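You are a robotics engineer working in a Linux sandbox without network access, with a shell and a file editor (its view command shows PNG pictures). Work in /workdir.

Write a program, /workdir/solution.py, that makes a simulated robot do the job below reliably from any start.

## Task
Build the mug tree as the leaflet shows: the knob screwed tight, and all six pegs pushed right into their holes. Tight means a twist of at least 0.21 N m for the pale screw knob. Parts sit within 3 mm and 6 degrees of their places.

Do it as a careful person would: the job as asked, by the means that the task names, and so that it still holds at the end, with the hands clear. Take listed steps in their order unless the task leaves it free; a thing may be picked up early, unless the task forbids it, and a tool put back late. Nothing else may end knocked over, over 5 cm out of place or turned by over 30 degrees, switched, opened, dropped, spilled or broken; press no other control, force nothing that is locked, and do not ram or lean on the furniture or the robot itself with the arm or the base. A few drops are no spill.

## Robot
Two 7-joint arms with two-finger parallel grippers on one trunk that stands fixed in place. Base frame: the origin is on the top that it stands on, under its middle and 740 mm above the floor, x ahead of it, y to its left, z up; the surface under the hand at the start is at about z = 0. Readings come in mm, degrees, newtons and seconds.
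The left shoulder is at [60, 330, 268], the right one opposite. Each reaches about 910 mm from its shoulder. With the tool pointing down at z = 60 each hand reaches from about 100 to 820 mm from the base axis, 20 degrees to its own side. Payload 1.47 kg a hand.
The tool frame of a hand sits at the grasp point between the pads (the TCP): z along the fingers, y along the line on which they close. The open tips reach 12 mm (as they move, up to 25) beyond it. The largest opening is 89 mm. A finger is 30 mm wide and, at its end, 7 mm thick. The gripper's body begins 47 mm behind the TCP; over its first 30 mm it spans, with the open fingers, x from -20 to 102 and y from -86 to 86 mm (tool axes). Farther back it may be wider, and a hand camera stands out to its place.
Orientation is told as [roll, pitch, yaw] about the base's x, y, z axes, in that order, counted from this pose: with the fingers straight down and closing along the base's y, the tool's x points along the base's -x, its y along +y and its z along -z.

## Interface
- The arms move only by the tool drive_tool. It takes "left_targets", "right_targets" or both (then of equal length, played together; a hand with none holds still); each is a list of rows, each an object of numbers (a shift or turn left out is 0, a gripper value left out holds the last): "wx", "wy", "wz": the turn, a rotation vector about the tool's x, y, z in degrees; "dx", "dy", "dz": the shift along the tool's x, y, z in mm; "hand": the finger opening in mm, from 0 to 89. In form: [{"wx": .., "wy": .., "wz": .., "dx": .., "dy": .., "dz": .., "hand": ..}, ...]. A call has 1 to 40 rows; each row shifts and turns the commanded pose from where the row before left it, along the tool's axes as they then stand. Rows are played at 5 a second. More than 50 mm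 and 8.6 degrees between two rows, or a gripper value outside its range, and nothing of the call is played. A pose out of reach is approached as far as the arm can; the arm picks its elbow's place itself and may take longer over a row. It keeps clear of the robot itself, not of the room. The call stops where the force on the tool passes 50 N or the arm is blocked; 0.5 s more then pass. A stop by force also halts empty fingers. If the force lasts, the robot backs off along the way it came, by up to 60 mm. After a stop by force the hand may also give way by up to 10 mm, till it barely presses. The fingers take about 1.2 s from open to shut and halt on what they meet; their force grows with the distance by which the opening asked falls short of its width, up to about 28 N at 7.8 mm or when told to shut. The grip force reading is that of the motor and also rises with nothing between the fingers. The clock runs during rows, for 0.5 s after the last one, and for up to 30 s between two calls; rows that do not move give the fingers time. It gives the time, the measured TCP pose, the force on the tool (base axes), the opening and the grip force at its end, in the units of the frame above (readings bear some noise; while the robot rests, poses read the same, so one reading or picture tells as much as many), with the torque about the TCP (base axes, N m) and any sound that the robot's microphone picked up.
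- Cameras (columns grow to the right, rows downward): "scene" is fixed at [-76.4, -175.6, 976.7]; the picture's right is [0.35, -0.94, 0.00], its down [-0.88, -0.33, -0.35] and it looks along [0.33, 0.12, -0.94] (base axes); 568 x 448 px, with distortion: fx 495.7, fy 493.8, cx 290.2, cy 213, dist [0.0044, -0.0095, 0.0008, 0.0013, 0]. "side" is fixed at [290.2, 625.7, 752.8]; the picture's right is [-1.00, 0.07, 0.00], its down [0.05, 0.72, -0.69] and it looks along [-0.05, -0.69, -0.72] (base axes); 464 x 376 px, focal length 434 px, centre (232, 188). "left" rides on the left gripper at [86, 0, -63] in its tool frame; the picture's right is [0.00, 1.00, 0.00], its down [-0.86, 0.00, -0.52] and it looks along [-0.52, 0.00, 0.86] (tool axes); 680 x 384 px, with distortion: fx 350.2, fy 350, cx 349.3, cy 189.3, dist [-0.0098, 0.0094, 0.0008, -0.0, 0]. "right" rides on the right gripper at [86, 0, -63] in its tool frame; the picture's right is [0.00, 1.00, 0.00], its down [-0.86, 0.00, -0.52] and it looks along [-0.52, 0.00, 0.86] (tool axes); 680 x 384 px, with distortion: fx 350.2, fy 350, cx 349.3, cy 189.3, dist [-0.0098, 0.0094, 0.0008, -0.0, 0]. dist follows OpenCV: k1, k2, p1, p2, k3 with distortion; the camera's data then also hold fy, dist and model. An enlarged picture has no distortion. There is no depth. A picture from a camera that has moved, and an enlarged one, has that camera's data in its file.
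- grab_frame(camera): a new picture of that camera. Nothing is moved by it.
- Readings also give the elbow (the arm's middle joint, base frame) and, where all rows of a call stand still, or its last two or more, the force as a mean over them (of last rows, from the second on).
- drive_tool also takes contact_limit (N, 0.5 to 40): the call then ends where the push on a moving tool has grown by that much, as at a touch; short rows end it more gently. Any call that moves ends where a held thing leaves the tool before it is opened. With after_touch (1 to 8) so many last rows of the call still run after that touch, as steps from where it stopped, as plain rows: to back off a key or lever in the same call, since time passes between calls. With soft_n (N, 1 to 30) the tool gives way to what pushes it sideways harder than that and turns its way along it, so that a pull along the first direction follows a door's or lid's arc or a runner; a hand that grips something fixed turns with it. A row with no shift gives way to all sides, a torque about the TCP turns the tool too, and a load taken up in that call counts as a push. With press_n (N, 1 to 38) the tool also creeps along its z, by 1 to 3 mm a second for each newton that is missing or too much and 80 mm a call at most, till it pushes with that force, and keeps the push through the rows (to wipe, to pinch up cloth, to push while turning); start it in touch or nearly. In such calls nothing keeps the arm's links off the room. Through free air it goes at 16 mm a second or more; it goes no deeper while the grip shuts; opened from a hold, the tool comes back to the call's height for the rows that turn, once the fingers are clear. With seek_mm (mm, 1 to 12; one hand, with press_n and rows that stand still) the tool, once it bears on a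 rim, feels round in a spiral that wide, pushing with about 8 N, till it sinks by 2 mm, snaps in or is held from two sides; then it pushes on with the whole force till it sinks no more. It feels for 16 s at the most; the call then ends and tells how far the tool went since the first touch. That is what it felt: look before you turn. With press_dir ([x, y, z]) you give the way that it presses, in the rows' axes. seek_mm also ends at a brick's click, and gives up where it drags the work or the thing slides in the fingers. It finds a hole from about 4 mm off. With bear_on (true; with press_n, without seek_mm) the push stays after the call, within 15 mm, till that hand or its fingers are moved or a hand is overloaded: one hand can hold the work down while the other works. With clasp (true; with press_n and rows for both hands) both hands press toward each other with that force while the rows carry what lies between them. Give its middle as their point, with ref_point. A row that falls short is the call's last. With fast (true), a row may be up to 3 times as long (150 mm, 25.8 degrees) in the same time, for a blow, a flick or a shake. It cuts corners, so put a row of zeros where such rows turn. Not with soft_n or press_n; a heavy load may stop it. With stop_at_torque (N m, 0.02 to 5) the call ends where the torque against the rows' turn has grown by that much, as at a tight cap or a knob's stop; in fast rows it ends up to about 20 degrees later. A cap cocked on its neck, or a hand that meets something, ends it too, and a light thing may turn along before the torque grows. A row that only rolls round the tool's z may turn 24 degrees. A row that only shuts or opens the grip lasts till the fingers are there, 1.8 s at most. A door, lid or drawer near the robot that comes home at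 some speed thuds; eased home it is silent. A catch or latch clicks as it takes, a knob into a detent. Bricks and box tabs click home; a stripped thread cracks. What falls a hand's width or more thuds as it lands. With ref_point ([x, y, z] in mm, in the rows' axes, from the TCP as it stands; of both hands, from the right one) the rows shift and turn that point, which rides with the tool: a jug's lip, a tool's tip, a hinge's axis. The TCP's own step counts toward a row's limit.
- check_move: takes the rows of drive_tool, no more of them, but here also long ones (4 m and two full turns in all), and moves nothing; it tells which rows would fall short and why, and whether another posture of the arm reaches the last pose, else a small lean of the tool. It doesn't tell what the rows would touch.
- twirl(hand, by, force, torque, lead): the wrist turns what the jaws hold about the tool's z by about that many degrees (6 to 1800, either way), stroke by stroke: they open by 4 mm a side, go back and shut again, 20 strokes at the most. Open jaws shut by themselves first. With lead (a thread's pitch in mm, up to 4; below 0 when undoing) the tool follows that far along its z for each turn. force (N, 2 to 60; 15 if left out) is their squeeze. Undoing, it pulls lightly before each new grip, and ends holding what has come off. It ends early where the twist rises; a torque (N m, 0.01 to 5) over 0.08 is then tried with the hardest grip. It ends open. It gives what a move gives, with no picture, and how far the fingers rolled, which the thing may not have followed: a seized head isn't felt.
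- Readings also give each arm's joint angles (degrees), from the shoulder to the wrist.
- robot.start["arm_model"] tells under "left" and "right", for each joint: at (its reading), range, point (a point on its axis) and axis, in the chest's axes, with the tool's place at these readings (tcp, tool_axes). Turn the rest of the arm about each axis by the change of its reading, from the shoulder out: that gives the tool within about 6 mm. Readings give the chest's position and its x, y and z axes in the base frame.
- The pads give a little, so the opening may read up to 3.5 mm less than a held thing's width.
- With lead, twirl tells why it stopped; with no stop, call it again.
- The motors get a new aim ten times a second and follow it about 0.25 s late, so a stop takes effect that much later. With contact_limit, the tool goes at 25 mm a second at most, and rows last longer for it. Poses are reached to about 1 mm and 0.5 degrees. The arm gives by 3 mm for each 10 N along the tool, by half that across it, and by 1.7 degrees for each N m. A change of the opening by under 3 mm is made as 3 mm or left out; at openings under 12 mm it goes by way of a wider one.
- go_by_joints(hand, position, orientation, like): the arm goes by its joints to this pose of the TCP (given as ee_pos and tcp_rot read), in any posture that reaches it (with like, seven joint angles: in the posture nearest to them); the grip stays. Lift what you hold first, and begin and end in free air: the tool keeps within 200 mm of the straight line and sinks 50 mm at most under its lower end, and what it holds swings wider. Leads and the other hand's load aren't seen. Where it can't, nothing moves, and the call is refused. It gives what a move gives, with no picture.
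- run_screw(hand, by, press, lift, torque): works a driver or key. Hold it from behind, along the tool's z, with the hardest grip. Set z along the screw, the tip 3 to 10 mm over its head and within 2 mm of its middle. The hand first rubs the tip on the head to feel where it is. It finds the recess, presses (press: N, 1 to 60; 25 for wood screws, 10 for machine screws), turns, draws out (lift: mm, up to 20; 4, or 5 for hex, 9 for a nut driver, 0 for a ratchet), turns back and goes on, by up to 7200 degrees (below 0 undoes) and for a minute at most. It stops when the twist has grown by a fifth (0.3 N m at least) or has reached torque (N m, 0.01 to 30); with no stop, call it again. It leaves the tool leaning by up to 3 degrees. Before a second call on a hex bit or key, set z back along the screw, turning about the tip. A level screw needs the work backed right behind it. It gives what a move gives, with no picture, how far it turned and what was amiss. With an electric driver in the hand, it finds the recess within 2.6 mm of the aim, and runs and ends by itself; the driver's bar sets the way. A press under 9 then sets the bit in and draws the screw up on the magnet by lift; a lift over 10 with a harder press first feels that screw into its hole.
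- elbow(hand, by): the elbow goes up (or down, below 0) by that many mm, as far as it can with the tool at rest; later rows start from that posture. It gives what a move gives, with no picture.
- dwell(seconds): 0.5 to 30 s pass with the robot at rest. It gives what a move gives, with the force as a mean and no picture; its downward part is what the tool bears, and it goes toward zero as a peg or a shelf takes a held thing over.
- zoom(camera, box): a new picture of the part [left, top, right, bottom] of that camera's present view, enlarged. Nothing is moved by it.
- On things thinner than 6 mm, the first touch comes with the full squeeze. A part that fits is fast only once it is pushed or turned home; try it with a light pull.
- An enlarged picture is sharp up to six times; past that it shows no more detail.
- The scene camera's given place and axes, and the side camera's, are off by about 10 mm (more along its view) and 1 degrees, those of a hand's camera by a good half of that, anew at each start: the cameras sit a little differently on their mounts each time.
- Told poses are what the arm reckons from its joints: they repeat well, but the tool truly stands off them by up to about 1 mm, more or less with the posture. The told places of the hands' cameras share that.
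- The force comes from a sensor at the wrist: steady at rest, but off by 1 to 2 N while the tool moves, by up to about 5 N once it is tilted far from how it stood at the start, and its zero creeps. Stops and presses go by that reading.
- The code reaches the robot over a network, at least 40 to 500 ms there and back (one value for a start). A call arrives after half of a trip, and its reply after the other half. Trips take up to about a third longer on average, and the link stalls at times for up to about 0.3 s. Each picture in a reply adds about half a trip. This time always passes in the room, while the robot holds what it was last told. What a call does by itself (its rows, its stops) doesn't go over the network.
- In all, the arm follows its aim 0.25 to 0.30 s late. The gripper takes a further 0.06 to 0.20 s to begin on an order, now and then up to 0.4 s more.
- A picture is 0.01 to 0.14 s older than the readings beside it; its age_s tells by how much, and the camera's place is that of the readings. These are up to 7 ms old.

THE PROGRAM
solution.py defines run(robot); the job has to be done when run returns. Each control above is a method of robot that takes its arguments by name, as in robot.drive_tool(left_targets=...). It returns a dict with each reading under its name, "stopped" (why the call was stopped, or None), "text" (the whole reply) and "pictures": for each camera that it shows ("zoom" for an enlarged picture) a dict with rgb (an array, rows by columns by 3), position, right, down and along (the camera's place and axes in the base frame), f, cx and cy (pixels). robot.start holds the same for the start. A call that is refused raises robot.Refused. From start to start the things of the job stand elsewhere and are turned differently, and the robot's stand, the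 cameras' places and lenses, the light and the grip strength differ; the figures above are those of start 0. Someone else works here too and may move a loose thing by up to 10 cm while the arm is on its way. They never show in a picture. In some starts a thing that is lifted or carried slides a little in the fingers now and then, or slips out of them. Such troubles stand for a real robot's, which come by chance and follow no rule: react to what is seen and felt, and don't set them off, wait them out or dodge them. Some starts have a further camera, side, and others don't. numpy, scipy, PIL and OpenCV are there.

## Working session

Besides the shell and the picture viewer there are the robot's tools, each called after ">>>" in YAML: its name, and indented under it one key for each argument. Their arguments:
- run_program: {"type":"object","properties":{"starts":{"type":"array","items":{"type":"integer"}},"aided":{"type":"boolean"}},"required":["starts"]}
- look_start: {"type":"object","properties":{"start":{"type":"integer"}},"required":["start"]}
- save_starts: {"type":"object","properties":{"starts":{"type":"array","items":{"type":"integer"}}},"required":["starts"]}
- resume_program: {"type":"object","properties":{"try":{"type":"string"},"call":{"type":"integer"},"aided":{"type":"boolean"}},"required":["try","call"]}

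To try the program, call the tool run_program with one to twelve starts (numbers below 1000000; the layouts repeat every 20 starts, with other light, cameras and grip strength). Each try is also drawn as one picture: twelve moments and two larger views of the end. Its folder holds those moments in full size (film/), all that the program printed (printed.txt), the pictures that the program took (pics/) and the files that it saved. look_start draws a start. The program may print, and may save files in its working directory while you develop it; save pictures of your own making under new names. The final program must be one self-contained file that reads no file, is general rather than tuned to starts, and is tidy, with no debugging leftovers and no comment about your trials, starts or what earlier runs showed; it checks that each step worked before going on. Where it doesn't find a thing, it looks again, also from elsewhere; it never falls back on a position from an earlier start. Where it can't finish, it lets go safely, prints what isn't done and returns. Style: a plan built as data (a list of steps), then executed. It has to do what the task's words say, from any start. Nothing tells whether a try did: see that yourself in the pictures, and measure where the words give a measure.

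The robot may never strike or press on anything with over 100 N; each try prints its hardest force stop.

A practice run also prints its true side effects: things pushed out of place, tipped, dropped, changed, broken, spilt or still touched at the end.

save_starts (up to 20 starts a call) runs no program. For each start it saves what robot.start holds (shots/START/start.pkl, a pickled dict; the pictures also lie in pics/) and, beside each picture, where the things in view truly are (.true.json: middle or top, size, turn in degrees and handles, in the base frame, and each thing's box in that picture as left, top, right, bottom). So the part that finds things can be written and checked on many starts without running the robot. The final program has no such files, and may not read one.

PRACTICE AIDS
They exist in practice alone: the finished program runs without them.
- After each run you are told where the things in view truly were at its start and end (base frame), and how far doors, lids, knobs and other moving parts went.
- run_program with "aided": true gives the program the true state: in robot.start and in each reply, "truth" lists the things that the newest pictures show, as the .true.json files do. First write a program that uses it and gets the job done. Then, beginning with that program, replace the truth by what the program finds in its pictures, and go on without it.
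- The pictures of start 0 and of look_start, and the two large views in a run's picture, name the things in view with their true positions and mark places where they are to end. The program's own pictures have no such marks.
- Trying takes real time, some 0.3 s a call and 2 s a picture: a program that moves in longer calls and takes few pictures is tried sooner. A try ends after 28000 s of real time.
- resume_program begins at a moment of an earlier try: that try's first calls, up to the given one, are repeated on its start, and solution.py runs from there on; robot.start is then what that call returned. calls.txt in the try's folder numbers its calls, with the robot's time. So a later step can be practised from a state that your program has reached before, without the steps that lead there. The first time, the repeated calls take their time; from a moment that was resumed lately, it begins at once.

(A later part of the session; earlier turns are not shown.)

```bash
cd /workdir && ls -la . src dev && cat src/00_head.py src/10_arm.py
```

```text
.:
total 100
drwxr-xr-x  9 agent agent  4096 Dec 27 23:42 .
drwxr-xr-x 22 root  root   4096 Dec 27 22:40 ..
drwxr-xr-x  2 agent agent  4096 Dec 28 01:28 __pycache__
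drwxr-xr-x  2 agent agent  4096 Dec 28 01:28 dev
drwxr-xr-x  2 agent agent  4096 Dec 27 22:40 pics
drwxr-xr-x 20 agent agent  4096 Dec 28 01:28 runs
drwxr-xr-x 22 agent agent  4096 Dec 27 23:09 shots
-rw-r--r--  1 agent agent 59663 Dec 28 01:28 solution.py
drwxr-xr-x  2 agent agent  4096 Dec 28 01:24 src
drwxr-xr-x  3 agent agent  4096 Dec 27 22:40 start0

dev:
total 12368
drwxr-xr-x 2 agent agent    4096 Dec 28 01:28 .
drwxr-xr-x 9 agent agent    4096 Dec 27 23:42 ..
-rw-r--r-- 1 agent agent 1289487 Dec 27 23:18 a.png
-rw-r--r-- 1 agent agent 2110727 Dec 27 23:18 b.png
-rw-r--r-- 1 agent agent    2106 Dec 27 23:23 ba0.py
-rw-r--r-- 1 agent agent    2012 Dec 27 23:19 base.py
-rwxr-xr-x 1 agent agent     163 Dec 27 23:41 build.sh
-rw-r--r-- 1 agent agent    1545 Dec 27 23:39 col.py
-rw-r--r-- 1 agent agent    3744 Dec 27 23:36 fcal.py
-rw-r--r-- 1 agent agent    1940 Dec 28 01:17 fcal2.py
-rw-r--r-- 1 agent agent    2195 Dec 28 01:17 fcal3.py
-rw-r--r-- 1 agent agent    2147 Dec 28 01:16 jcal.py
-rw-r--r-- 1 agent agent    2239 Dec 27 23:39 kin.py
-rw-r--r-- 1 agent agent  228874 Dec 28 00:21 layouts.png
-rw-r--r-- 1 agent agent 3189656 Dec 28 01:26 m.png
-rw-r--r-- 1 agent agent     857 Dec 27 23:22 mont.py
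-rw-r--r-- 1 agent agent    1032 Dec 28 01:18 mounts.pkl
-rw-r--r-- 1 agent agent     553 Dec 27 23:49 off.py
-rw-r--r-- 1 agent agent    2209 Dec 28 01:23 prof.py
-rw-r--r-- 1 agent agent    1684 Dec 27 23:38 rect.py
-rw-r--r-- 1 agent agent 2846141 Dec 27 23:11 scenes0.png
-rw-r--r-- 1 agent agent 2842795 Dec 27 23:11 scenes1.png
-rw-r--r-- 1 agent agent     867 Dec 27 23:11 summ.py
-rw-r--r-- 1 agent agent   26950 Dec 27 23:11 summ.txt
-rw-r--r-- 1 agent agent    4302 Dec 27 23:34 tcal.py
-rw-r--r-- 1 agent agent    1836 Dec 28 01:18 vt.py
-rw-r--r-- 1 agent agent    2953 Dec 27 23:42 x1.py
-rw-r--r-- 1 agent agent    3205 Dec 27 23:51 x2.py
-rw-r--r-- 1 agent agent     984 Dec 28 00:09 x3.py
-rw-r--r-- 1 agent agent     778 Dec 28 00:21 x4.py
-rw-r--r-- 1 agent agent    3359 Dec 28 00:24 x5.py
-rw-r--r-- 1 agent agent    2410 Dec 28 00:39 x6.py
-rw-r--r-- 1 agent agent    3263 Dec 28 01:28 x7.py
-rw-r--r-- 1 agent agent    4841 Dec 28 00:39 x_common.py

src:
total 68
drwxr-xr-x 2 agent agent  4096 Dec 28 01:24 .
drwxr-xr-x 9 agent agent  4096 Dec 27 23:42 ..
-rw-r--r-- 1 agent agent  2888 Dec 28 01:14 00_head.py
-rw-r--r-- 1 agent agent 10133 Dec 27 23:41 10_arm.py
-rw-r--r-- 1 agent agent 21197 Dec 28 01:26 20_vision.py
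-rw-r--r-- 1 agent agent  9992 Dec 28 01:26 25_find.py
-rw-r--r-- 1 agent agent  7349 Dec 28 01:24 30_room.py
"""Builds the mug tree: hub, spacer, hub, collar and knob on the rod, then six pegs.

Lengths are in mm, angles in degrees, poses are 4 x 4 matrices in the base frame.
"""
import itertools
from dataclasses import dataclass, field
from functools import cached_property

import cv2
import numpy as np
from scipy.optimize import least_squares, minimize
from scipy.spatial.transform import Rotation


class Trouble(Exception):
    """A step did not go as planned."""


# ---------------------------------------------------------------- geometry

UP = np.array([0.0, 0.0, 1.0])
FINGERS_DOWN = np.diag([-1.0, 1.0, -1.0])


def norm(v):
    return np.linalg.norm(v, axis=-1)


def unit(v):
    v = np.asarray(v, float)
    return v / (norm(v)[..., None] + 1e-12)


def wrap(angle, period=360.0):
    return (angle + period / 2) % period - period / 2


def bearing(v):
    return np.degrees(np.arctan2(v[..., 1], v[..., 0]))


def heading(angle, rise=0.0):
    """The unit vector with this bearing and this rise over the horizontal."""
    a, r = np.radians(angle), np.radians(rise)
    return np.stack([np.cos(a) * np.cos(r), np.sin(a) * np.cos(r), np.sin(r) + 0 * a], -1)


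def angle_between(a, b):
    return np.degrees(np.arccos(np.clip(np.sum(unit(a) * unit(b), -1), -1, 1)))


def rotation(vector):
    """Matrices of rotation vectors."""
    vector = np.asarray(vector, float)
    matrices = Rotation.from_rotvec(vector.reshape(-1, 3), degrees=True).as_matrix()
    return matrices.reshape(vector.shape[:-1] + (3, 3))


def rotation_vector(R):
    return Rotation.from_matrix(R.reshape(-1, 3, 3)).as_rotvec(degrees=True).reshape(R.shape[:-2] + (3,))


def swing(a, b):
    """The least rotation that takes direction a to direction b."""
    return rotation(unit(np.cross(a, b) + 1e-9 * across(a)) * angle_between(a, b))


def across(v):
    """A unit vector at right angles to v, level where that is defined."""
    side = np.cross(UP, unit(v))
    return unit(side) if norm(side) > 1e-3 else np.array([0.0, 1.0, 0.0])


def attitude(yaw, lean=0.0):
    """Fingers down, leaning with the camera's side low (lean > 0), then turned by yaw."""
    return rotation(UP * yaw) @ rotation([0.0, -lean, 0.0]) @ FINGERS_DOWN


def pose(position, R=np.eye(3)):
    T = np.eye(4)
    T[:3, :3], T[:3, 3] = R, position
    return T


def pose_with(point, at, R):
    """The pose of orientation R that has the tool's `point` at `at`."""
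    return pose(np.asarray(at, float) - R @ np.asarray(point, float), R)


def apply(T, points):
    return np.asarray(points, float) @ T[:3, :3].T + T[:3, 3]


def shifted(T, shift):
    return pose(T[:3, 3] + shift, T[:3, :3])


def backed(T, distance):
    return shifted(T, -distance * T[:3, 2])


def turned(R, centre):
    """The motion that rotates by R about a point."""
    return pose(centre - R @ centre, R)


def inverse(T):
    return np.linalg.inv(T)


# ---------------------------------------------------------------- arms

ROW_SHIFT, ROW_TURN, ROWS_A_CALL = 45.0, 8.0, 40
WIDE_OPEN = 89.0
CAMERA_PLACE = np.array([86.0, 0.0, -63.0])
CAMERA_AXES = rotation([0.0, -31.218, 0.0]) @ rotation(UP * 90)


def fingertip_reach(opening):
    """How far the fingertips stand beyond the TCP; they swing on links of 55 mm."""
    return np.sqrt(55.0 ** 2 - (opening / 2 - 8.93) ** 2) - 31.5


def hand_balls(opening):
    """Balls (x, y, z, radius in the tool frame) that cover a hand."""
    half, tip = opening / 2, fingertip_reach(opening)
    balls = [(86, 0, -63, 24), (52, 0, -78, 14), (0, 0, -68, 21), (0, 0, -140, 44), (0, 0, -185, 48), (0, 0, -245, 58)]
    for s in (-1, 1):
        balls += [(x, s * (half + 3.5), tip - 4, 4.5) for x in (-11, 0, 11)]
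        balls += [(x, s * (half + 6), tip - 21, 8) for x in (-7, 7)]
        balls += [(0, s * (half + 12), tip - 40, 15), (0, s * (half + 25), tip - 60, 17),
                  (0, s * 32, -68, 21), (0, s * 18, -103, 37)]
    return np.array(balls, float)


def line(start, goal, count):
    """Poses along the straight way from start to goal, without the start."""
    s = np.arange(1, count + 1)[:, None] / count
    path = np.tile(np.eye(4), (count, 1, 1))
    path[:, :3, 3] = start[:3, 3] + s * (goal[:3, 3] - start[:3, 3])
    path[:, :3, :3] = rotation(s * rotation_vector(goal[:3, :3] @ start[:3, :3].T)) @ start[:3, :3]
    return path


def lengths(start, path):
    """The shift and the turn of each step of a path."""
    before = np.concatenate([start[None], path[:-1]])
    turn = rotation_vector(path[:, :3, :3] @ before[:, :3, :3].transpose(0, 2, 1))
    return norm(path[:, :3, 3] - before[:, :3, 3]), norm(turn)


def resample(start, path, step=ROW_SHIFT, turn=ROW_TURN):
    """The same way in steps of at most this size, with a gentle start and end."""
    shifts, turns = lengths(start, path)
    run = np.r_[0, np.cumsum(np.maximum(shifts / step, turns / turn) + 1e-9)]
    ease = min(0.3, run[-1] / 2) if run[-1] * step > 30 else 0.0
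    marks = np.linspace(ease, run[-1] - ease, int(np.ceil(run[-1] - 2 * ease)) + 1)
    marks = np.r_[marks, run[-1]] if ease else marks[1:]
    poses = np.concatenate([start[None], path])
    index = np.clip(np.searchsorted(run, marks) - 1, 0, len(path) - 1)
    s = ((marks - run[index]) / (run[index + 1] - run[index]))[:, None]
    a, b = poses[index], poses[index + 1]
    out = a.copy()
    out[:, :3, 3] += s * (b[:, :3, 3] - a[:, :3, 3])
    out[:, :3, :3] = rotation(s * rotation_vector(b[:, :3, :3] @ a[:, :3, :3].transpose(0, 2, 1))) @ a[:, :3, :3]
    return out


def rows_for(start, path, opening=None):
    """A path as rows of drive_tool."""
    rows = []
    for before, after in zip([start, *path], path):
        step = inverse(before) @ after
        values = np.r_[step[:3, 3], rotation_vector(step[:3, :3])]
        rows.append({key: round(float(v), 4) for key, v in zip(("dx", "dy", "dz", "wx", "wy", "wz"), values)})
        if opening is not None:
            rows[-1]["hand"] = float(opening)
    return rows


class Linkage:
    """The joints of one arm. Works on many postures at once."""

    def __init__(self, start, side):
        model = start["arm_model"][side]
        chest = pose(start["chest position"], np.array(start["chest axes"]).T)
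        self.zero = np.array(model["at"])
        self.low, self.high = np.array(model["range"]).T
        self.points = apply(chest, model["point"])
        self.axes = unit(np.array(model["axis"]) @ chest[:3, :3].T)
        self.tool = chest @ pose(model["tcp"], np.array(model["tool_axes"]).T)
        self.shoulder = self.points[1]
        self.skew = np.cross(np.eye(3), self.axes[:, None])

    def forward(self, joints):
        """The tool's poses, and a point on each joint's axis and its direction."""
        angle = np.radians(joints - self.zero)[..., None, None]
        turns = np.eye(3) + np.sin(angle) * self.skew + (1 - np.cos(angle)) * (self.skew @ self.skew)
        R, t = np.tile(np.eye(3), (len(joints), 1, 1)), np.zeros((len(joints), 3))
        points, axes = np.empty((2, len(joints), 7, 3))
        for i in range(7):
            points[:, i], axes[:, i] = R @ self.points[i] + t, R @ self.axes[i]
            R = R @ turns[:, i]
            t = points[:, i] - R @ self.points[i]
        T = np.tile(np.eye(4), (len(joints), 1, 1))
        T[:, :3, :3], T[:, :3, 3] = R @ self.tool[:3, :3], R @ self.tool[:3, 3] + t
        return T, points, axes

    def follow(self, joints, paths):
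        """The postures along paths, by least joint motion as the robot does it, and how far each falls short."""
        joints = np.broadcast_to(joints, (len(paths), 7)).astype(float)
        postures, short = [], []
        for goal in paths.transpose(1, 0, 2, 3):
            for _ in range(3):
                T, points, axes = self.forward(joints)
                turn = np.radians(rotation_vector(goal[:, :3, :3] @ T[:, :3, :3].transpose(0, 2, 1)))
                error = np.c_[(goal[:, :3, 3] - T[:, :3, 3]) / 300, turn]
                J = np.concatenate([np.cross(axes, T[:, None, :3, 3] - points) / 300, axes], -1)
                step = J @ np.linalg.solve(J.transpose(0, 2, 1) @ J + 1e-4 * np.eye(6), error[..., None])
                joints = np.clip(joints + np.clip(np.degrees(step[..., 0]), -25, 25), self.low, self.high)
            postures.append(joints)
            short.append(300 * norm(error))
        return np.stack(postures, 1), np.stack(short, 1)

    def balls(self, joints):
        """Balls that cover the wrist, the forearm and (the last four) the upper arm."""
        _, points, axes = self.forward(joints)
        wrist, elbow = points[:, 5], points[:, 3]
        back = axes[:, 4] * np.sign(np.sum(axes[:, 4] * (elbow - wrist), -1))[:, None]
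        centres = [wrist + back * d for d in (0, 70, 140, 210, 280)]
        centres += [self.shoulder + (elbow - self.shoulder) * s for s in (1.0, 0.66, 0.33, 0.0)]
        radii = np.broadcast_to([64, 60, 56, 54, 58, 72, 62, 66, 72], (len(joints), 9))
        return np.concatenate([np.stack(centres, 1), radii[..., None]], -1)


class Arm:
    """One arm: its readings, the pose it was last told to take, and its moves."""

    def __init__(self, rig, side):
        self.rig, self.side = rig, side
        self.linkage = Linkage(rig.robot.start, side)
        self.aim = self.pose
        self.load = None

    def reading(self, name):
        return np.array(self.rig.readings[f"{self.side}_{name}"], float)

    @property
    def pose(self):
        R = Rotation.from_euler("xyz", self.reading("tcp_rot"), degrees=True).as_matrix()
        return pose(self.reading("ee_pos"), R @ FINGERS_DOWN)

    @property
    def joints(self):
        return self.reading("joint angles")

    @property
    def opening(self):
        return float(self.reading("opening"))

    @property
    def force(self):
        return self.reading("contact_force")

    def balls(self):
        """Balls that cover the arm, the hand and its load as they stand."""
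        hand = np.concatenate([hand_balls(self.opening)] + ([self.load.balls()] if self.load else []))
        return np.r_[np.c_[apply(self.pose, hand[:, :3]), hand[:, 3]], self.linkage.balls(self.joints[None])[0]]

    def call(self, control, **arguments):
        """A control that leaves the tool at a place of its own choice."""
        reply = self.rig.call(control, **arguments)
        self.aim = self.pose
        return reply

    def follow(self, path, opening=None, **options):
        """Drives along poses. Returns why the robot stopped short, or None."""
        for first in range(0, len(path), ROWS_A_CALL):
            part = path[first:first + ROWS_A_CALL]
            reply = self.rig.call("drive_tool", **{f"{self.side}_targets": rows_for(self.aim, part, opening)}, **options)
            shift, turn = lengths(self.pose, part[-1:])
            on_course = shift[0] < 3 and turn[0] < 1.5 and not reply["stopped"]
            self.aim = part[-1] if on_course else self.pose
            if reply["stopped"]:
                return reply["stopped"]
        return None

    def move(self, goal, step=ROW_SHIFT, opening=None, **options):
        return self.follow(resample(self.aim, goal[None], step), opening, **options)

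    def set_fingers(self, opening):
        self.follow(self.aim[None], opening)
        return self.opening

    def can_follow(self, path):
        """Asks the robot itself, which knows its own body best."""
        rows = rows_for(self.aim, resample(self.aim, path, 150, 25)[:ROWS_A_CALL])
        try:
            return "would fall short" not in self.rig.robot.check_move(**{f"{self.side}_targets": rows})["text"]
        except self.rig.robot.Refused:
            return True


class Rig:
    """The robot with its newest readings."""

    def __init__(self, robot):
        self.robot = robot
        self.readings = dict(robot.start)
        self.arms = [Arm(self, side) for side in ("left", "right")]

    def call(self, control, **arguments):
        reply = getattr(self.robot, control)(**arguments)
        self.readings.update(reply)
        return reply

    def other(self, arm):
        return self.arms[arm is self.arms[0]]

    def follow_together(self, paths, opening=None):
        """Drives both arms at once, each along its own poses."""
        count = max(len(path) for path in paths)
        paths = [np.concatenate([path] + [path[-1:]] * (count - len(path))) for path in paths]
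        for first in range(0, count, ROWS_A_CALL):
            parts = [path[first:first + ROWS_A_CALL] for path in paths]
            reply = self.call("drive_tool", **{f"{arm.side}_targets": rows_for(arm.aim, part, opening)
                                               for arm, part in zip(self.arms, parts)})
            for arm, part in zip(self.arms, parts):
                on_course = norm(arm.pose[:3, 3] - part[-1][:3, 3]) < 3 and not reply["stopped"]
                arm.aim = part[-1] if on_course else arm.pose
            if reply["stopped"]:
                return reply["stopped"]
        return None
```

```bash
cd /workdir && cat src/20_vision.py
```

```text
# ---------------------------------------------------------------- shapes

def perpendicular(points, tangents, outward, eye):
    """Normals of the planes through the eye and these pieces of edge, pointing outward."""
    normals = unit(np.cross(tangents, points - eye))
    return normals * np.where(np.sum(normals * outward, -1) < 0, -1, 1)[:, None]


@dataclass
class Edges:
    """Points on edges, with the normals of the planes in which the eye sees them."""
    points: np.ndarray
    normals: np.ndarray

    def __add__(self, other):
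        return Edges(np.r_[self.points, other.points], np.r_[self.normals, other.normals])

    def __getitem__(self, which):
        return Edges(self.points[which], self.normals[which])

    def moved(self, T):
        return Edges(apply(T, self.points), self.normals @ T[:3, :3].T)


class Turned:
    """A part turned on a lathe. Its frame is at the middle of its underside, z along its axis."""

    def __init__(self, name, colour, profile, bore=0.0, holes=False):
        self.name, self.colour, self.bore, self.holes = name, colour, bore, holes
        self.profile = np.array(profile, float)
        self.radius, self.height = self.profile.max(0)
        self.middle = UP * self.height / 2

    def rings(self, count=24):
        around = heading(np.linspace(0, 360, count, endpoint=False))
        return self.profile[:, None, :1] * around + self.profile[:, None, 1:] * UP

    def outline(self, eye):
        """Where the line of sight grazes the part, seen from a point in its frame."""
        closed = np.r_[[[0, self.profile[0, 1]]], self.profile, [[0, self.profile[-1, 1]]]]
        steps = np.diff(closed, axis=0)
        faces = unit(steps[:, ::-1] * [1, -1])
        distance, towards = max(norm(eye[:2]), 1e-6), bearing(eye)
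        level = np.sum(faces * (closed[:-1] - [0, eye[2]]), 1)
        spacing = max(1.5, self.radius / 14)
        points, tangents, outward = [], [], []
        for start, step, (out, up), offset in zip(closed, steps, faces, level):
            if abs(offset) < abs(out) * distance:
                count = int(norm(step) / spacing + 0.7)
                r, z = (start + (np.arange(count)[:, None] + 0.5) / max(count, 1) * step).T
                for side in (-1, 1):
                    way = heading(towards + side * np.degrees(np.arccos(offset / (out * distance))))
                    points.append(r[:, None] * way + z[:, None] * UP)
                    tangents.append(np.tile(step[0] * way + step[1] * UP, (count, 1)))
                    outward.append(np.tile(out * way + up * UP, (count, 1)))
        for k, (r, z) in enumerate(self.profile):
            if steps[k, 0] * steps[k + 1, 1] > steps[k, 1] * steps[k + 1, 0]:
                angles = np.linspace(0, 360, int(2 * np.pi * r / spacing) + 1, endpoint=False)
                facing = faces[k:k + 2, :1] * distance * np.cos(np.radians(angles - towards)) - level[k:k + 2, None]
                ways = heading(angles[facing[0] * facing[1] < 0])
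                out, up = faces[k] + faces[k + 1]
                points.append(r * ways + z * UP)
                tangents.append(np.cross(UP, ways))
                outward.append(out * ways + up * UP)
        points, tangents, outward = map(np.concatenate, (points, tangents, outward))
        return Edges(points, perpendicular(points, tangents, outward, eye))

    def marks(self, eye, bore=True, holes=True):
        """The rims of the bore and of the peg holes that face the eye."""
        around = heading(np.arange(0, 360, 15.0))
        rims = []
        if bore and self.bore and abs(unit(eye - self.middle)[2]) > 0.5:
            rims.append(self.bore * around + UP * self.height * (eye[2] > 0))
        for angle in HOLE_BEARINGS if holes and self.holes else ():
            mouth, axis = hole(angle)
            if unit(eye - mouth) @ heading(angle) > 0.25:
                rims.append(hole_rim(angle, around))
        edges = Edges(np.empty((0, 3)), np.empty((0, 3)))
        for rim in rims:
            edges += Edges(rim, perpendicular(rim, np.roll(rim, 1, 0) - np.roll(rim, -1, 0), rim - rim.mean(0), eye))
        return edges

    def balls(self):
        """Balls that cover the part."""
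        radius = min(self.radius, self.height / 2)
        heights = np.linspace(0.8 * radius, self.height - 0.8 * radius, int(self.height / radius / 1.5) + 1)
        return np.array([(0, 0, z, self.radius + 1) for z in heights])


def hole(angle):
    """The mouth of a hub's peg hole and its axis, pointing out."""
    return heading(angle) * HUB.radius + UP * HOLE_HEIGHT, heading(angle, HOLE_RISE)


def hole_rim(angle, around):
    """Points where the hole meets the hub's wall, or nearer to or farther from its axis as `around` is scaled."""
    side, up = around[:, :1] * HOLE_RADIUS, around[:, 1:2] * HOLE_RADIUS
    out = np.sqrt(HUB.radius ** 2 - side ** 2)
    rise = np.radians(HOLE_RISE)
    z = HOLE_HEIGHT + up / np.cos(rise) + (out - HUB.radius) * np.tan(rise)
    return out * heading(angle) + side * heading(angle + 90) + z * UP


HOLE_BEARINGS, HOLE_HEIGHT, HOLE_RISE, HOLE_RADIUS = (0.0, 120.0, 240.0), 30.5, 40.0, 5.1
HUB = Turned("hub", "pale", [(24, 0), (28.4, 4), (29, 7), (29, 41), (28, 44), (23.5, 50)], 4.6, True)
SPACER = Turned("spacer", "red", [(17, 0), (18, 2), (18, 5), (14, 9), (17.5, 20), (17.5, 32), (14, 43), (18, 47),
                                  (18, 50), (17, 52)], 4.6)
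COLLAR = Turned("collar", "red", [(13.5, 0), (18.3, 7), (18.3, 13), (13.5, 20)], 4.6)
KNOB = Turned("knob", "pale", [(11.7, 0), (13.1, 1.5), (13, 4.8), (8.5, 11), (12.1, 15), (15.7, 21), (15.7, 30),
                               (14.8, 33), (7.4, 42.4), (2.5, 47.2), (0.5, 48)])
PEG = Turned("peg", "dark", [(5, 0), (5, 27.7), (7.3, 29.7), (7.4, 32.7), (6, 35.6), (7.1, 49), (6.4, 63), (5.4, 79.5),
                             (8.6, 85), (8.5, 90.5), (0.4, 95)])
DISC = Turned("foot", "red", [(80, 0), (80, 11), (72, 18)])
FOOT = Turned("foot", "red", [(80, 0), (80, 11), (72, 18), (58, 21), (32, 24), (22, 30), (14.5, 40), (23.5, 58),
                              (21.5, 73), (14, 85), (20.5, 94), (20, 98)])
ROD = Turned("rod", "steel", [(4, 98), (4, 279.8), (2.8, 281)])


# ---------------------------------------------------------------- pictures

TONES = np.float32([[1, -1, 0], [0, 1, -1], [1 / 3, 1 / 3, 1 / 3]]).T
TONE_WEIGHTS = np.float32([3.0, 3.0, 1.0])


def soft_step(value, width):
    return 0.5 + 0.5 * np.tanh(value / width / 2)


def finger_blocks(opening):
    """The corners of boxes that cover the fingers and their links, in the tool frame."""
    half, tip = opening / 2, fingertip_reach(opening)
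    boxes = [((-15, 15), (half, half + 7.3), (tip - 46, tip)), ((-8, 8), (half, half + 14.5), (tip - 60, tip - 17)),
             ((-20, 20), (half + 4, half + 40), (tip - 62, tip - 38))]
    return [np.array(list(itertools.product(*box))) * [1, side, 1] for box in boxes for side in (-1, 1)]


def told_frame(picture):
    u, _, v = np.linalg.svd(np.c_[picture["right"], picture["down"], picture["along"]])
    return pose(picture["position"], u @ v)


class View:
    """A picture without its distortion, as tones: log red/green, log green/blue and log brightness."""

    def __init__(self, picture, frame, table=0.0, tool=None, opening=None):
        self.frame, self.table, self.tool, self.opening = frame, table, tool, opening
        self.focal = np.array([picture["f"], picture.get("fy", picture["f"])])
        self.centre = np.array([picture["cx"], picture["cy"]])
        rgb = np.ascontiguousarray(picture["rgb"])
        if "dist" in picture:
            lens = np.r_[np.c_[np.diag(self.focal), self.centre], [[0, 0, 1]]]
            rgb = cv2.undistort(rgb, lens, np.array(picture["dist"]))
        self.light = cv2.GaussianBlur(rgb.astype(np.float32), (0, 0), 0.7) + 6
        self.tones = np.log(self.light) @ TONES
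        self.size = np.array(rgb.shape[1::-1])

    @property
    def eye(self):
        return self.frame[:3, 3]

    def depth(self, points):
        return (points - self.eye) @ self.frame[:3, 2]

    def project(self, points):
        local = (np.asarray(points) - self.eye) @ self.frame[:3, :3]
        return local[..., :2] / np.maximum(local[..., 2:], 1.0) * self.focal + self.centre

    def on_plane(self, pixels, z=0.0):
        rays = np.concatenate([(pixels - self.centre) / self.focal, np.ones(pixels.shape[:-1] + (1,))], -1)
        rays = rays @ self.frame[:3, :3].T
        return self.eye + rays * (z - self.eye[2]) / np.minimum(rays[..., 2:], -1e-6)

    def sample(self, image, pixels):
        """An image's values at any array of pixels; zero outside it."""
        flat = np.clip(pixels.reshape(-1, 2), -9, 9000).astype(np.float32)
        grid = np.resize(flat, (len(flat) // 256 + 1, 256, 2))
        values = cv2.remap(image, grid, None, cv2.INTER_LINEAR)
        return values.reshape((-1,) + image.shape[2:])[:len(flat)].reshape(pixels.shape[:-1] + image.shape[2:])

    def shows(self, points):
        return (self.sample(self.clear, self.project(points)) > 0.9) & (self.depth(points) > 20)

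    def paint(self, mask, points, value=1.0):
        """Marks what the convex hull of these points covers."""
        if (self.depth(points) > 3).all():
            corners = cv2.convexHull(np.clip(self.project(points), -9000, 9000).astype(np.float32))
            cv2.fillConvexPoly(mask, np.round(corners * 8).astype(np.int32), value, shift=3)

    def hide(self, balls):
        """Leaves out of account what these balls cover."""
        for ball in balls[self.depth(balls[:, :3]) > balls[:, 3]]:
            centre, size = self.project(ball[:3]), 1.15 * ball[3] * self.focal[0] / self.depth(ball[:3])
            cv2.circle(self.clear, np.clip(centre, -9000, 9000).astype(int).tolist(), int(size), 0.0, -1)

    def silhouette(self, shape, frame):
        mask = np.zeros(self.size[::-1], np.float32)
        rings = apply(frame, shape.rings())
        for lower, upper in zip(rings, rings[1:]):
            self.paint(mask, np.r_[lower, upper])
        return mask

    @cached_property
    def clear(self):
        """Where the picture shows the room and not the hand's own fingers."""
        hidden = np.ones(self.size[::-1], np.float32)
        hidden[3:-3, 3:-3] = 0
        for block in finger_blocks(self.opening) if self.tool is not None else ():
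            self.paint(hidden, apply(self.tool, block))
        return 1 - cv2.dilate(hidden, np.ones((int(self.focal[0] / 120) * 2 + 1,) * 2))

    @cached_property
    def colours(self):
        """How much each pixel looks like each material."""
        red, yellow, bright = np.moveaxis(self.tones - np.float32(self.table), -1, 0)
        small = cv2.resize(np.clip(bright * 60 + 128, 0, 255).astype(np.uint8), None, fx=0.25, fy=0.25)
        around = (cv2.resize(cv2.medianBlur(small, 31), self.size).astype(np.float32) - 128) / 60
        reddish = soft_step(red - 0.07 - 0.35 * np.maximum(yellow, 0.1), 0.02)
        return {"red": reddish,
                "pale": soft_step(yellow + 0.05 * np.clip(bright, -1, 1) - 0.115, 0.02) * (1 - reddish),
                "dark": soft_step(np.maximum(around, -0.4) - bright - 0.27, 0.05) * soft_step(red + 0.06, 0.02),
                "paper": soft_step(-red - yellow - 0.12, 0.025) * soft_step(bright, 0.08)}

    def normals(self, edges):
        return unit((edges.normals @ self.frame[:3, :3])[:, :2] / self.focal)

    def contrast(self, edges, offsets):
        """How sharply the tones change at these distances (mm) outward of each edge point."""
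        scale = self.focal[0] / self.depth(edges.points)[:, None, None]
        normals = self.normals(edges)[:, None]
        pixels = self.project(edges.points)[:, None] + normals * offsets[:, None] * scale
        step = np.maximum(1.0, 0.6 * (offsets[1] - offsets[0]) * scale) * normals
        along = np.clip(0.5 * scale, 0.7, 3.0) * normals[..., ::-1] * [1, -1]
        outer, inner = (sum(self.sample(self.light, pixels + k * along + side) for k in (-1, 0, 1)) for side in (step, -step))
        level = cv2.blur(outer + inner, (15, 1)) / 2 + 1e-3
        inside = ((pixels > 3) & (pixels < self.size - 4)).all(-1)
        return norm((outer - inner) / level @ TONES * TONE_WEIGHTS) * inside

    def find_edges(self, edges, reach):
        """The pixel of the sharpest edge within reach (mm) of each point, and how clear it is (0 to 1)."""
        scale = self.focal[0] / self.depth(edges.points)
        reach = max(reach, 2.0 / np.median(scale))
        offsets = np.linspace(-reach, reach, 25)
        contrast = self.contrast(edges, offsets)
        peaks = (contrast[:, 1:-1] >= contrast[:, :-2]) & (contrast[:, 1:-1] >= contrast[:, 2:])
        best = 1 + np.argmax(contrast[:, 1:-1] * peaks * (1 - 0.6 * (offsets[1:-1] / reach) ** 2), 1)
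        rows = np.arange(len(best))
        before, peak, after = (contrast[rows, best + k] for k in (-1, 0, 1))
        fraction = np.clip((after - before) / (2 * (2 * peak - before - after) + 1e-6), -0.5, 0.5)
        distance = (offsets[best] + fraction * (offsets[1] - offsets[0])) * scale
        pixels = self.project(edges.points) + self.normals(edges) * distance[:, None]
        return pixels, np.clip((peak - 0.04) / 0.14, 0, 1) * peaks[rows, best - 1]


# ---------------------------------------------------------------- measuring things

@dataclass(eq=False)
class Thing:
    """A part and its frame."""
    shape: Turned
    frame: np.ndarray

    @property
    def place(self):
        return self.frame[:3, 3]

    @property
    def axis(self):
        return self.frame[:3, 2]

    @property
    def upright(self):
        return abs(self.axis[2]) > 0.9

    @property
    def middle(self):
        return apply(self.frame, self.shape.middle)

    @property
    def yaw(self):
        return bearing(self.frame[:3, 0])

    def moved(self, T):
        return Thing(self.shape, T @ self.frame)

    def balls(self):
        balls = self.shape.balls()
        return np.c_[apply(self.frame, balls[:, :3]), balls[:, 3]]


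def visible_edges(view, things, hiding=(), bore=True, holes=True):
    """The edges of these things that no finger and no other thing hides."""
    everything = [*things, *hiding]
    masks = [view.silhouette(thing.shape, thing.frame) for thing in everything]
    found = Edges(np.empty((0, 3)), np.empty((0, 3)))
    for thing, own in zip(things, masks):
        eye = apply(inverse(thing.frame), view.eye)
        outline = thing.shape.outline(eye).moved(thing.frame)
        margin = np.maximum(1.5, 0.4 * view.focal[0] / np.maximum(view.depth(outline.points), 10))[:, None]
        edges = outline[view.sample(own, view.project(outline.points) + margin * view.normals(outline)) < 0.5]
        edges += thing.shape.marks(eye, bore, holes).moved(thing.frame)
        pixels = view.project(edges.points)
        shown = (view.sample(view.clear, pixels) > 0.9) & (view.depth(edges.points) > 20)
        for other, mask in zip(everything, masks):
            if other is not thing:
                covered = view.sample(cv2.dilate(mask, np.ones((5, 5))), pixels) > 0.1
                shown &= ~(covered & in_front(other, edges.points, view.eye))
        found += edges[shown]
    return found


def in_front(thing, points, eye):
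    """Whether the thing, where it covers these points in a picture, is the nearer."""
    start, ends = apply(inverse(thing.frame), eye), apply(inverse(thing.frame), points)
    samples = ends[:, None] + unit(start - ends)[:, None] * np.arange(0.0, 320.0, 3.0)[:, None]
    r, z = thing.shape.profile.T
    inside = norm(samples[..., :2]) < np.interp(samples[..., 2], z, r, left=-9, right=-9) + 1.5
    return inside.any(1)


@dataclass
class Fit:
    """A motion that brings things to where pictures show them, and the share of their edges that then agree."""
    motion: np.ndarray
    agreement: float
    count: int


def fit(views, things, spread, about=None, hiding=(), reach=4.0, **marks):
    """Moves things as one body till their edges meet those in the pictures.

    `spread` tells how far they may be off: shifts along and turns round the axes of the frame `about`.
    """
    def edges_after(motion):
        moved = [thing.moved(motion) for thing in things]
        pairs = [(view, visible_edges(view, moved, hiding, **marks)) for view in views]
        return [(view, edges) for view, edges in pairs if len(edges.points)]

    about = pose(things[0].middle) if about is None else about
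    shift = best_shift(edges_after(np.eye(4)), about[:3, :3], np.array(spread[:3], float), reach)
    return align(edges_after, about, np.array(spread, float), shift, (min(reach, 3.0), 2.0, 1.2, 0.8))


def align(edges_after, about, spread, shift, windows):
    """Seeks each edge within a narrowing window, and each time solves for the motion that meets them best."""
    state, free = np.r_[shift, 0, 0, 0], np.flatnonzero(spread)

    def motion(values):
        return about @ pose(values[:3], rotation(values[3:])) @ inverse(about)

    agreement, count = 0.0, 0
    for window in windows:
        seen = [(view, apply(inverse(motion(state)), edges.points), view.normals(edges), *view.find_edges(edges, window))
                for view, edges in edges_after(motion(state))]
        if not seen:
            break
        clearness = np.concatenate([item[4] for item in seen])
        pixel = np.concatenate([view.depth(apply(motion(state), points)) / view.focal[0] for view, points, *_ in seen])

        def misses(values):
            return pixel * np.concatenate([np.sum((view.project(apply(motion(values), points)) - pixels) * normals, 1)
                                           for view, points, normals, pixels, _ in seen])

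        noise = 0.08 + 0.35 * pixel
        J = np.array([misses(state + 0.01 * np.eye(6)[k]) - misses(state) for k in free]).T / 0.01
        for _ in range(6):
            miss = misses(state)
            weight = 0.25 * clearness / (1 + (miss / (noise + window / 8)) ** 2) ** 2 / noise ** 2
            state[free] -= np.linalg.solve(J.T @ (weight[:, None] * J) + np.diag(spread[free] ** -2.0),
                                           J.T @ (weight * miss) + state[free] / spread[free] ** 2)
        agreement = float(np.mean((np.abs(misses(state)) < 0.3 + pixel) * np.minimum(2 * clearness, 1)))
        count = len(pixel)
    return Fit(motion(state), agreement, count)


def best_shift(seen, axes, spread, reach):
    """The shift, up to reach, that lays the most edge points on edges."""
    steps = np.linspace(-reach, reach, 2 * int(min(reach / 0.7, 12)) + 1)
    grid = np.array(list(itertools.product(*[steps[np.abs(steps) <= 3 * s + 1e-6] for s in spread])))
    votes = -0.5 * np.sum((grid / np.maximum(spread, 1e-6)) ** 2, 1)
    offsets = np.linspace(-1.8 * reach, 1.8 * reach, 2 * len(steps) + 9)
    for view, edges in seen:
        edges = edges[::len(edges.points) // 120 + 1]
        strength = np.minimum(view.contrast(edges, offsets) / 0.3, 1)
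        index = np.round((grid @ axes.T @ edges.normals.T - offsets[0]) / (offsets[1] - offsets[0])).astype(int)
        votes += strength[np.arange(len(strength)), np.clip(index, 0, len(offsets) - 1)].sum(1)
    return grid[np.argmax(votes)]


def finger_edges(opening, eye):
    """The outline of the fingers in the tool frame."""
    pieces = [((15.3, 6.9, -4), (15.3, 6.9, -14), (0, 1, 0), 8), ((15.3, 3.3, -0.8), (15.3, 5.5, -0.8), (0, 0, 1), 4),
              ((7.4, 13.8, -23), (7.4, 13.8, -33), (0, 1, 0), 8)]
    if opening > 45:
        pieces += [((9, 0, 0.2), (-9, 0, 0.2), (0, -1, 1), 10), ((-14.8, 0, -7), (-14.8, 0, -34), (-1, -1, 0), 16)]
    corner = np.array([0, opening / 2, fingertip_reach(opening)])
    rows = np.array([(point + corner, np.subtract(end, start), outward) for start, end, outward, count in pieces
                     for point in np.linspace(start, end, count)])
    points, tangents, outward = np.concatenate([rows, rows * [1, -1, 1]]).transpose(1, 0, 2)
    return Edges(points, perpendicular(points, tangents, outward, eye))


def camera_mount(pictures, openings):
    """A hand camera's true frame in the tool frame, from where it sees the fingers at these openings."""
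    told = pose(CAMERA_PLACE, CAMERA_AXES)
    views = [(View(picture, told), opening) for picture, opening in zip(pictures, openings)]
    sideways = np.arange(-21, 21.1, 1.2)
    shifts = np.array(list(itertools.product(sideways, sideways, np.arange(-35, 35.1, 2.5))))
    votes = 0
    for view, opening in views:
        edges = finger_edges(opening, view.eye)[::2]
        pixels, step = view.project(edges.points + (shifts @ CAMERA_AXES.T)[:, None]), 3 * view.normals(edges)
        bright = np.ascontiguousarray(view.tones[..., 2])
        votes += np.clip(view.sample(bright, pixels + step) - view.sample(bright, pixels - step), -0.5, 0.5).sum(1)

    def edges_after(motion):
        return [(view, finger_edges(opening, apply(inverse(motion), view.eye)).moved(motion)) for view, opening in views]

    found = align(edges_after, told, np.array([6, 6, 12, 0.5, 0.5, 0.5]), shifts[np.argmax(votes)], (2, 1.2, 0.8, 0.6))
    return inverse(found.motion) @ told, found.agreement
```

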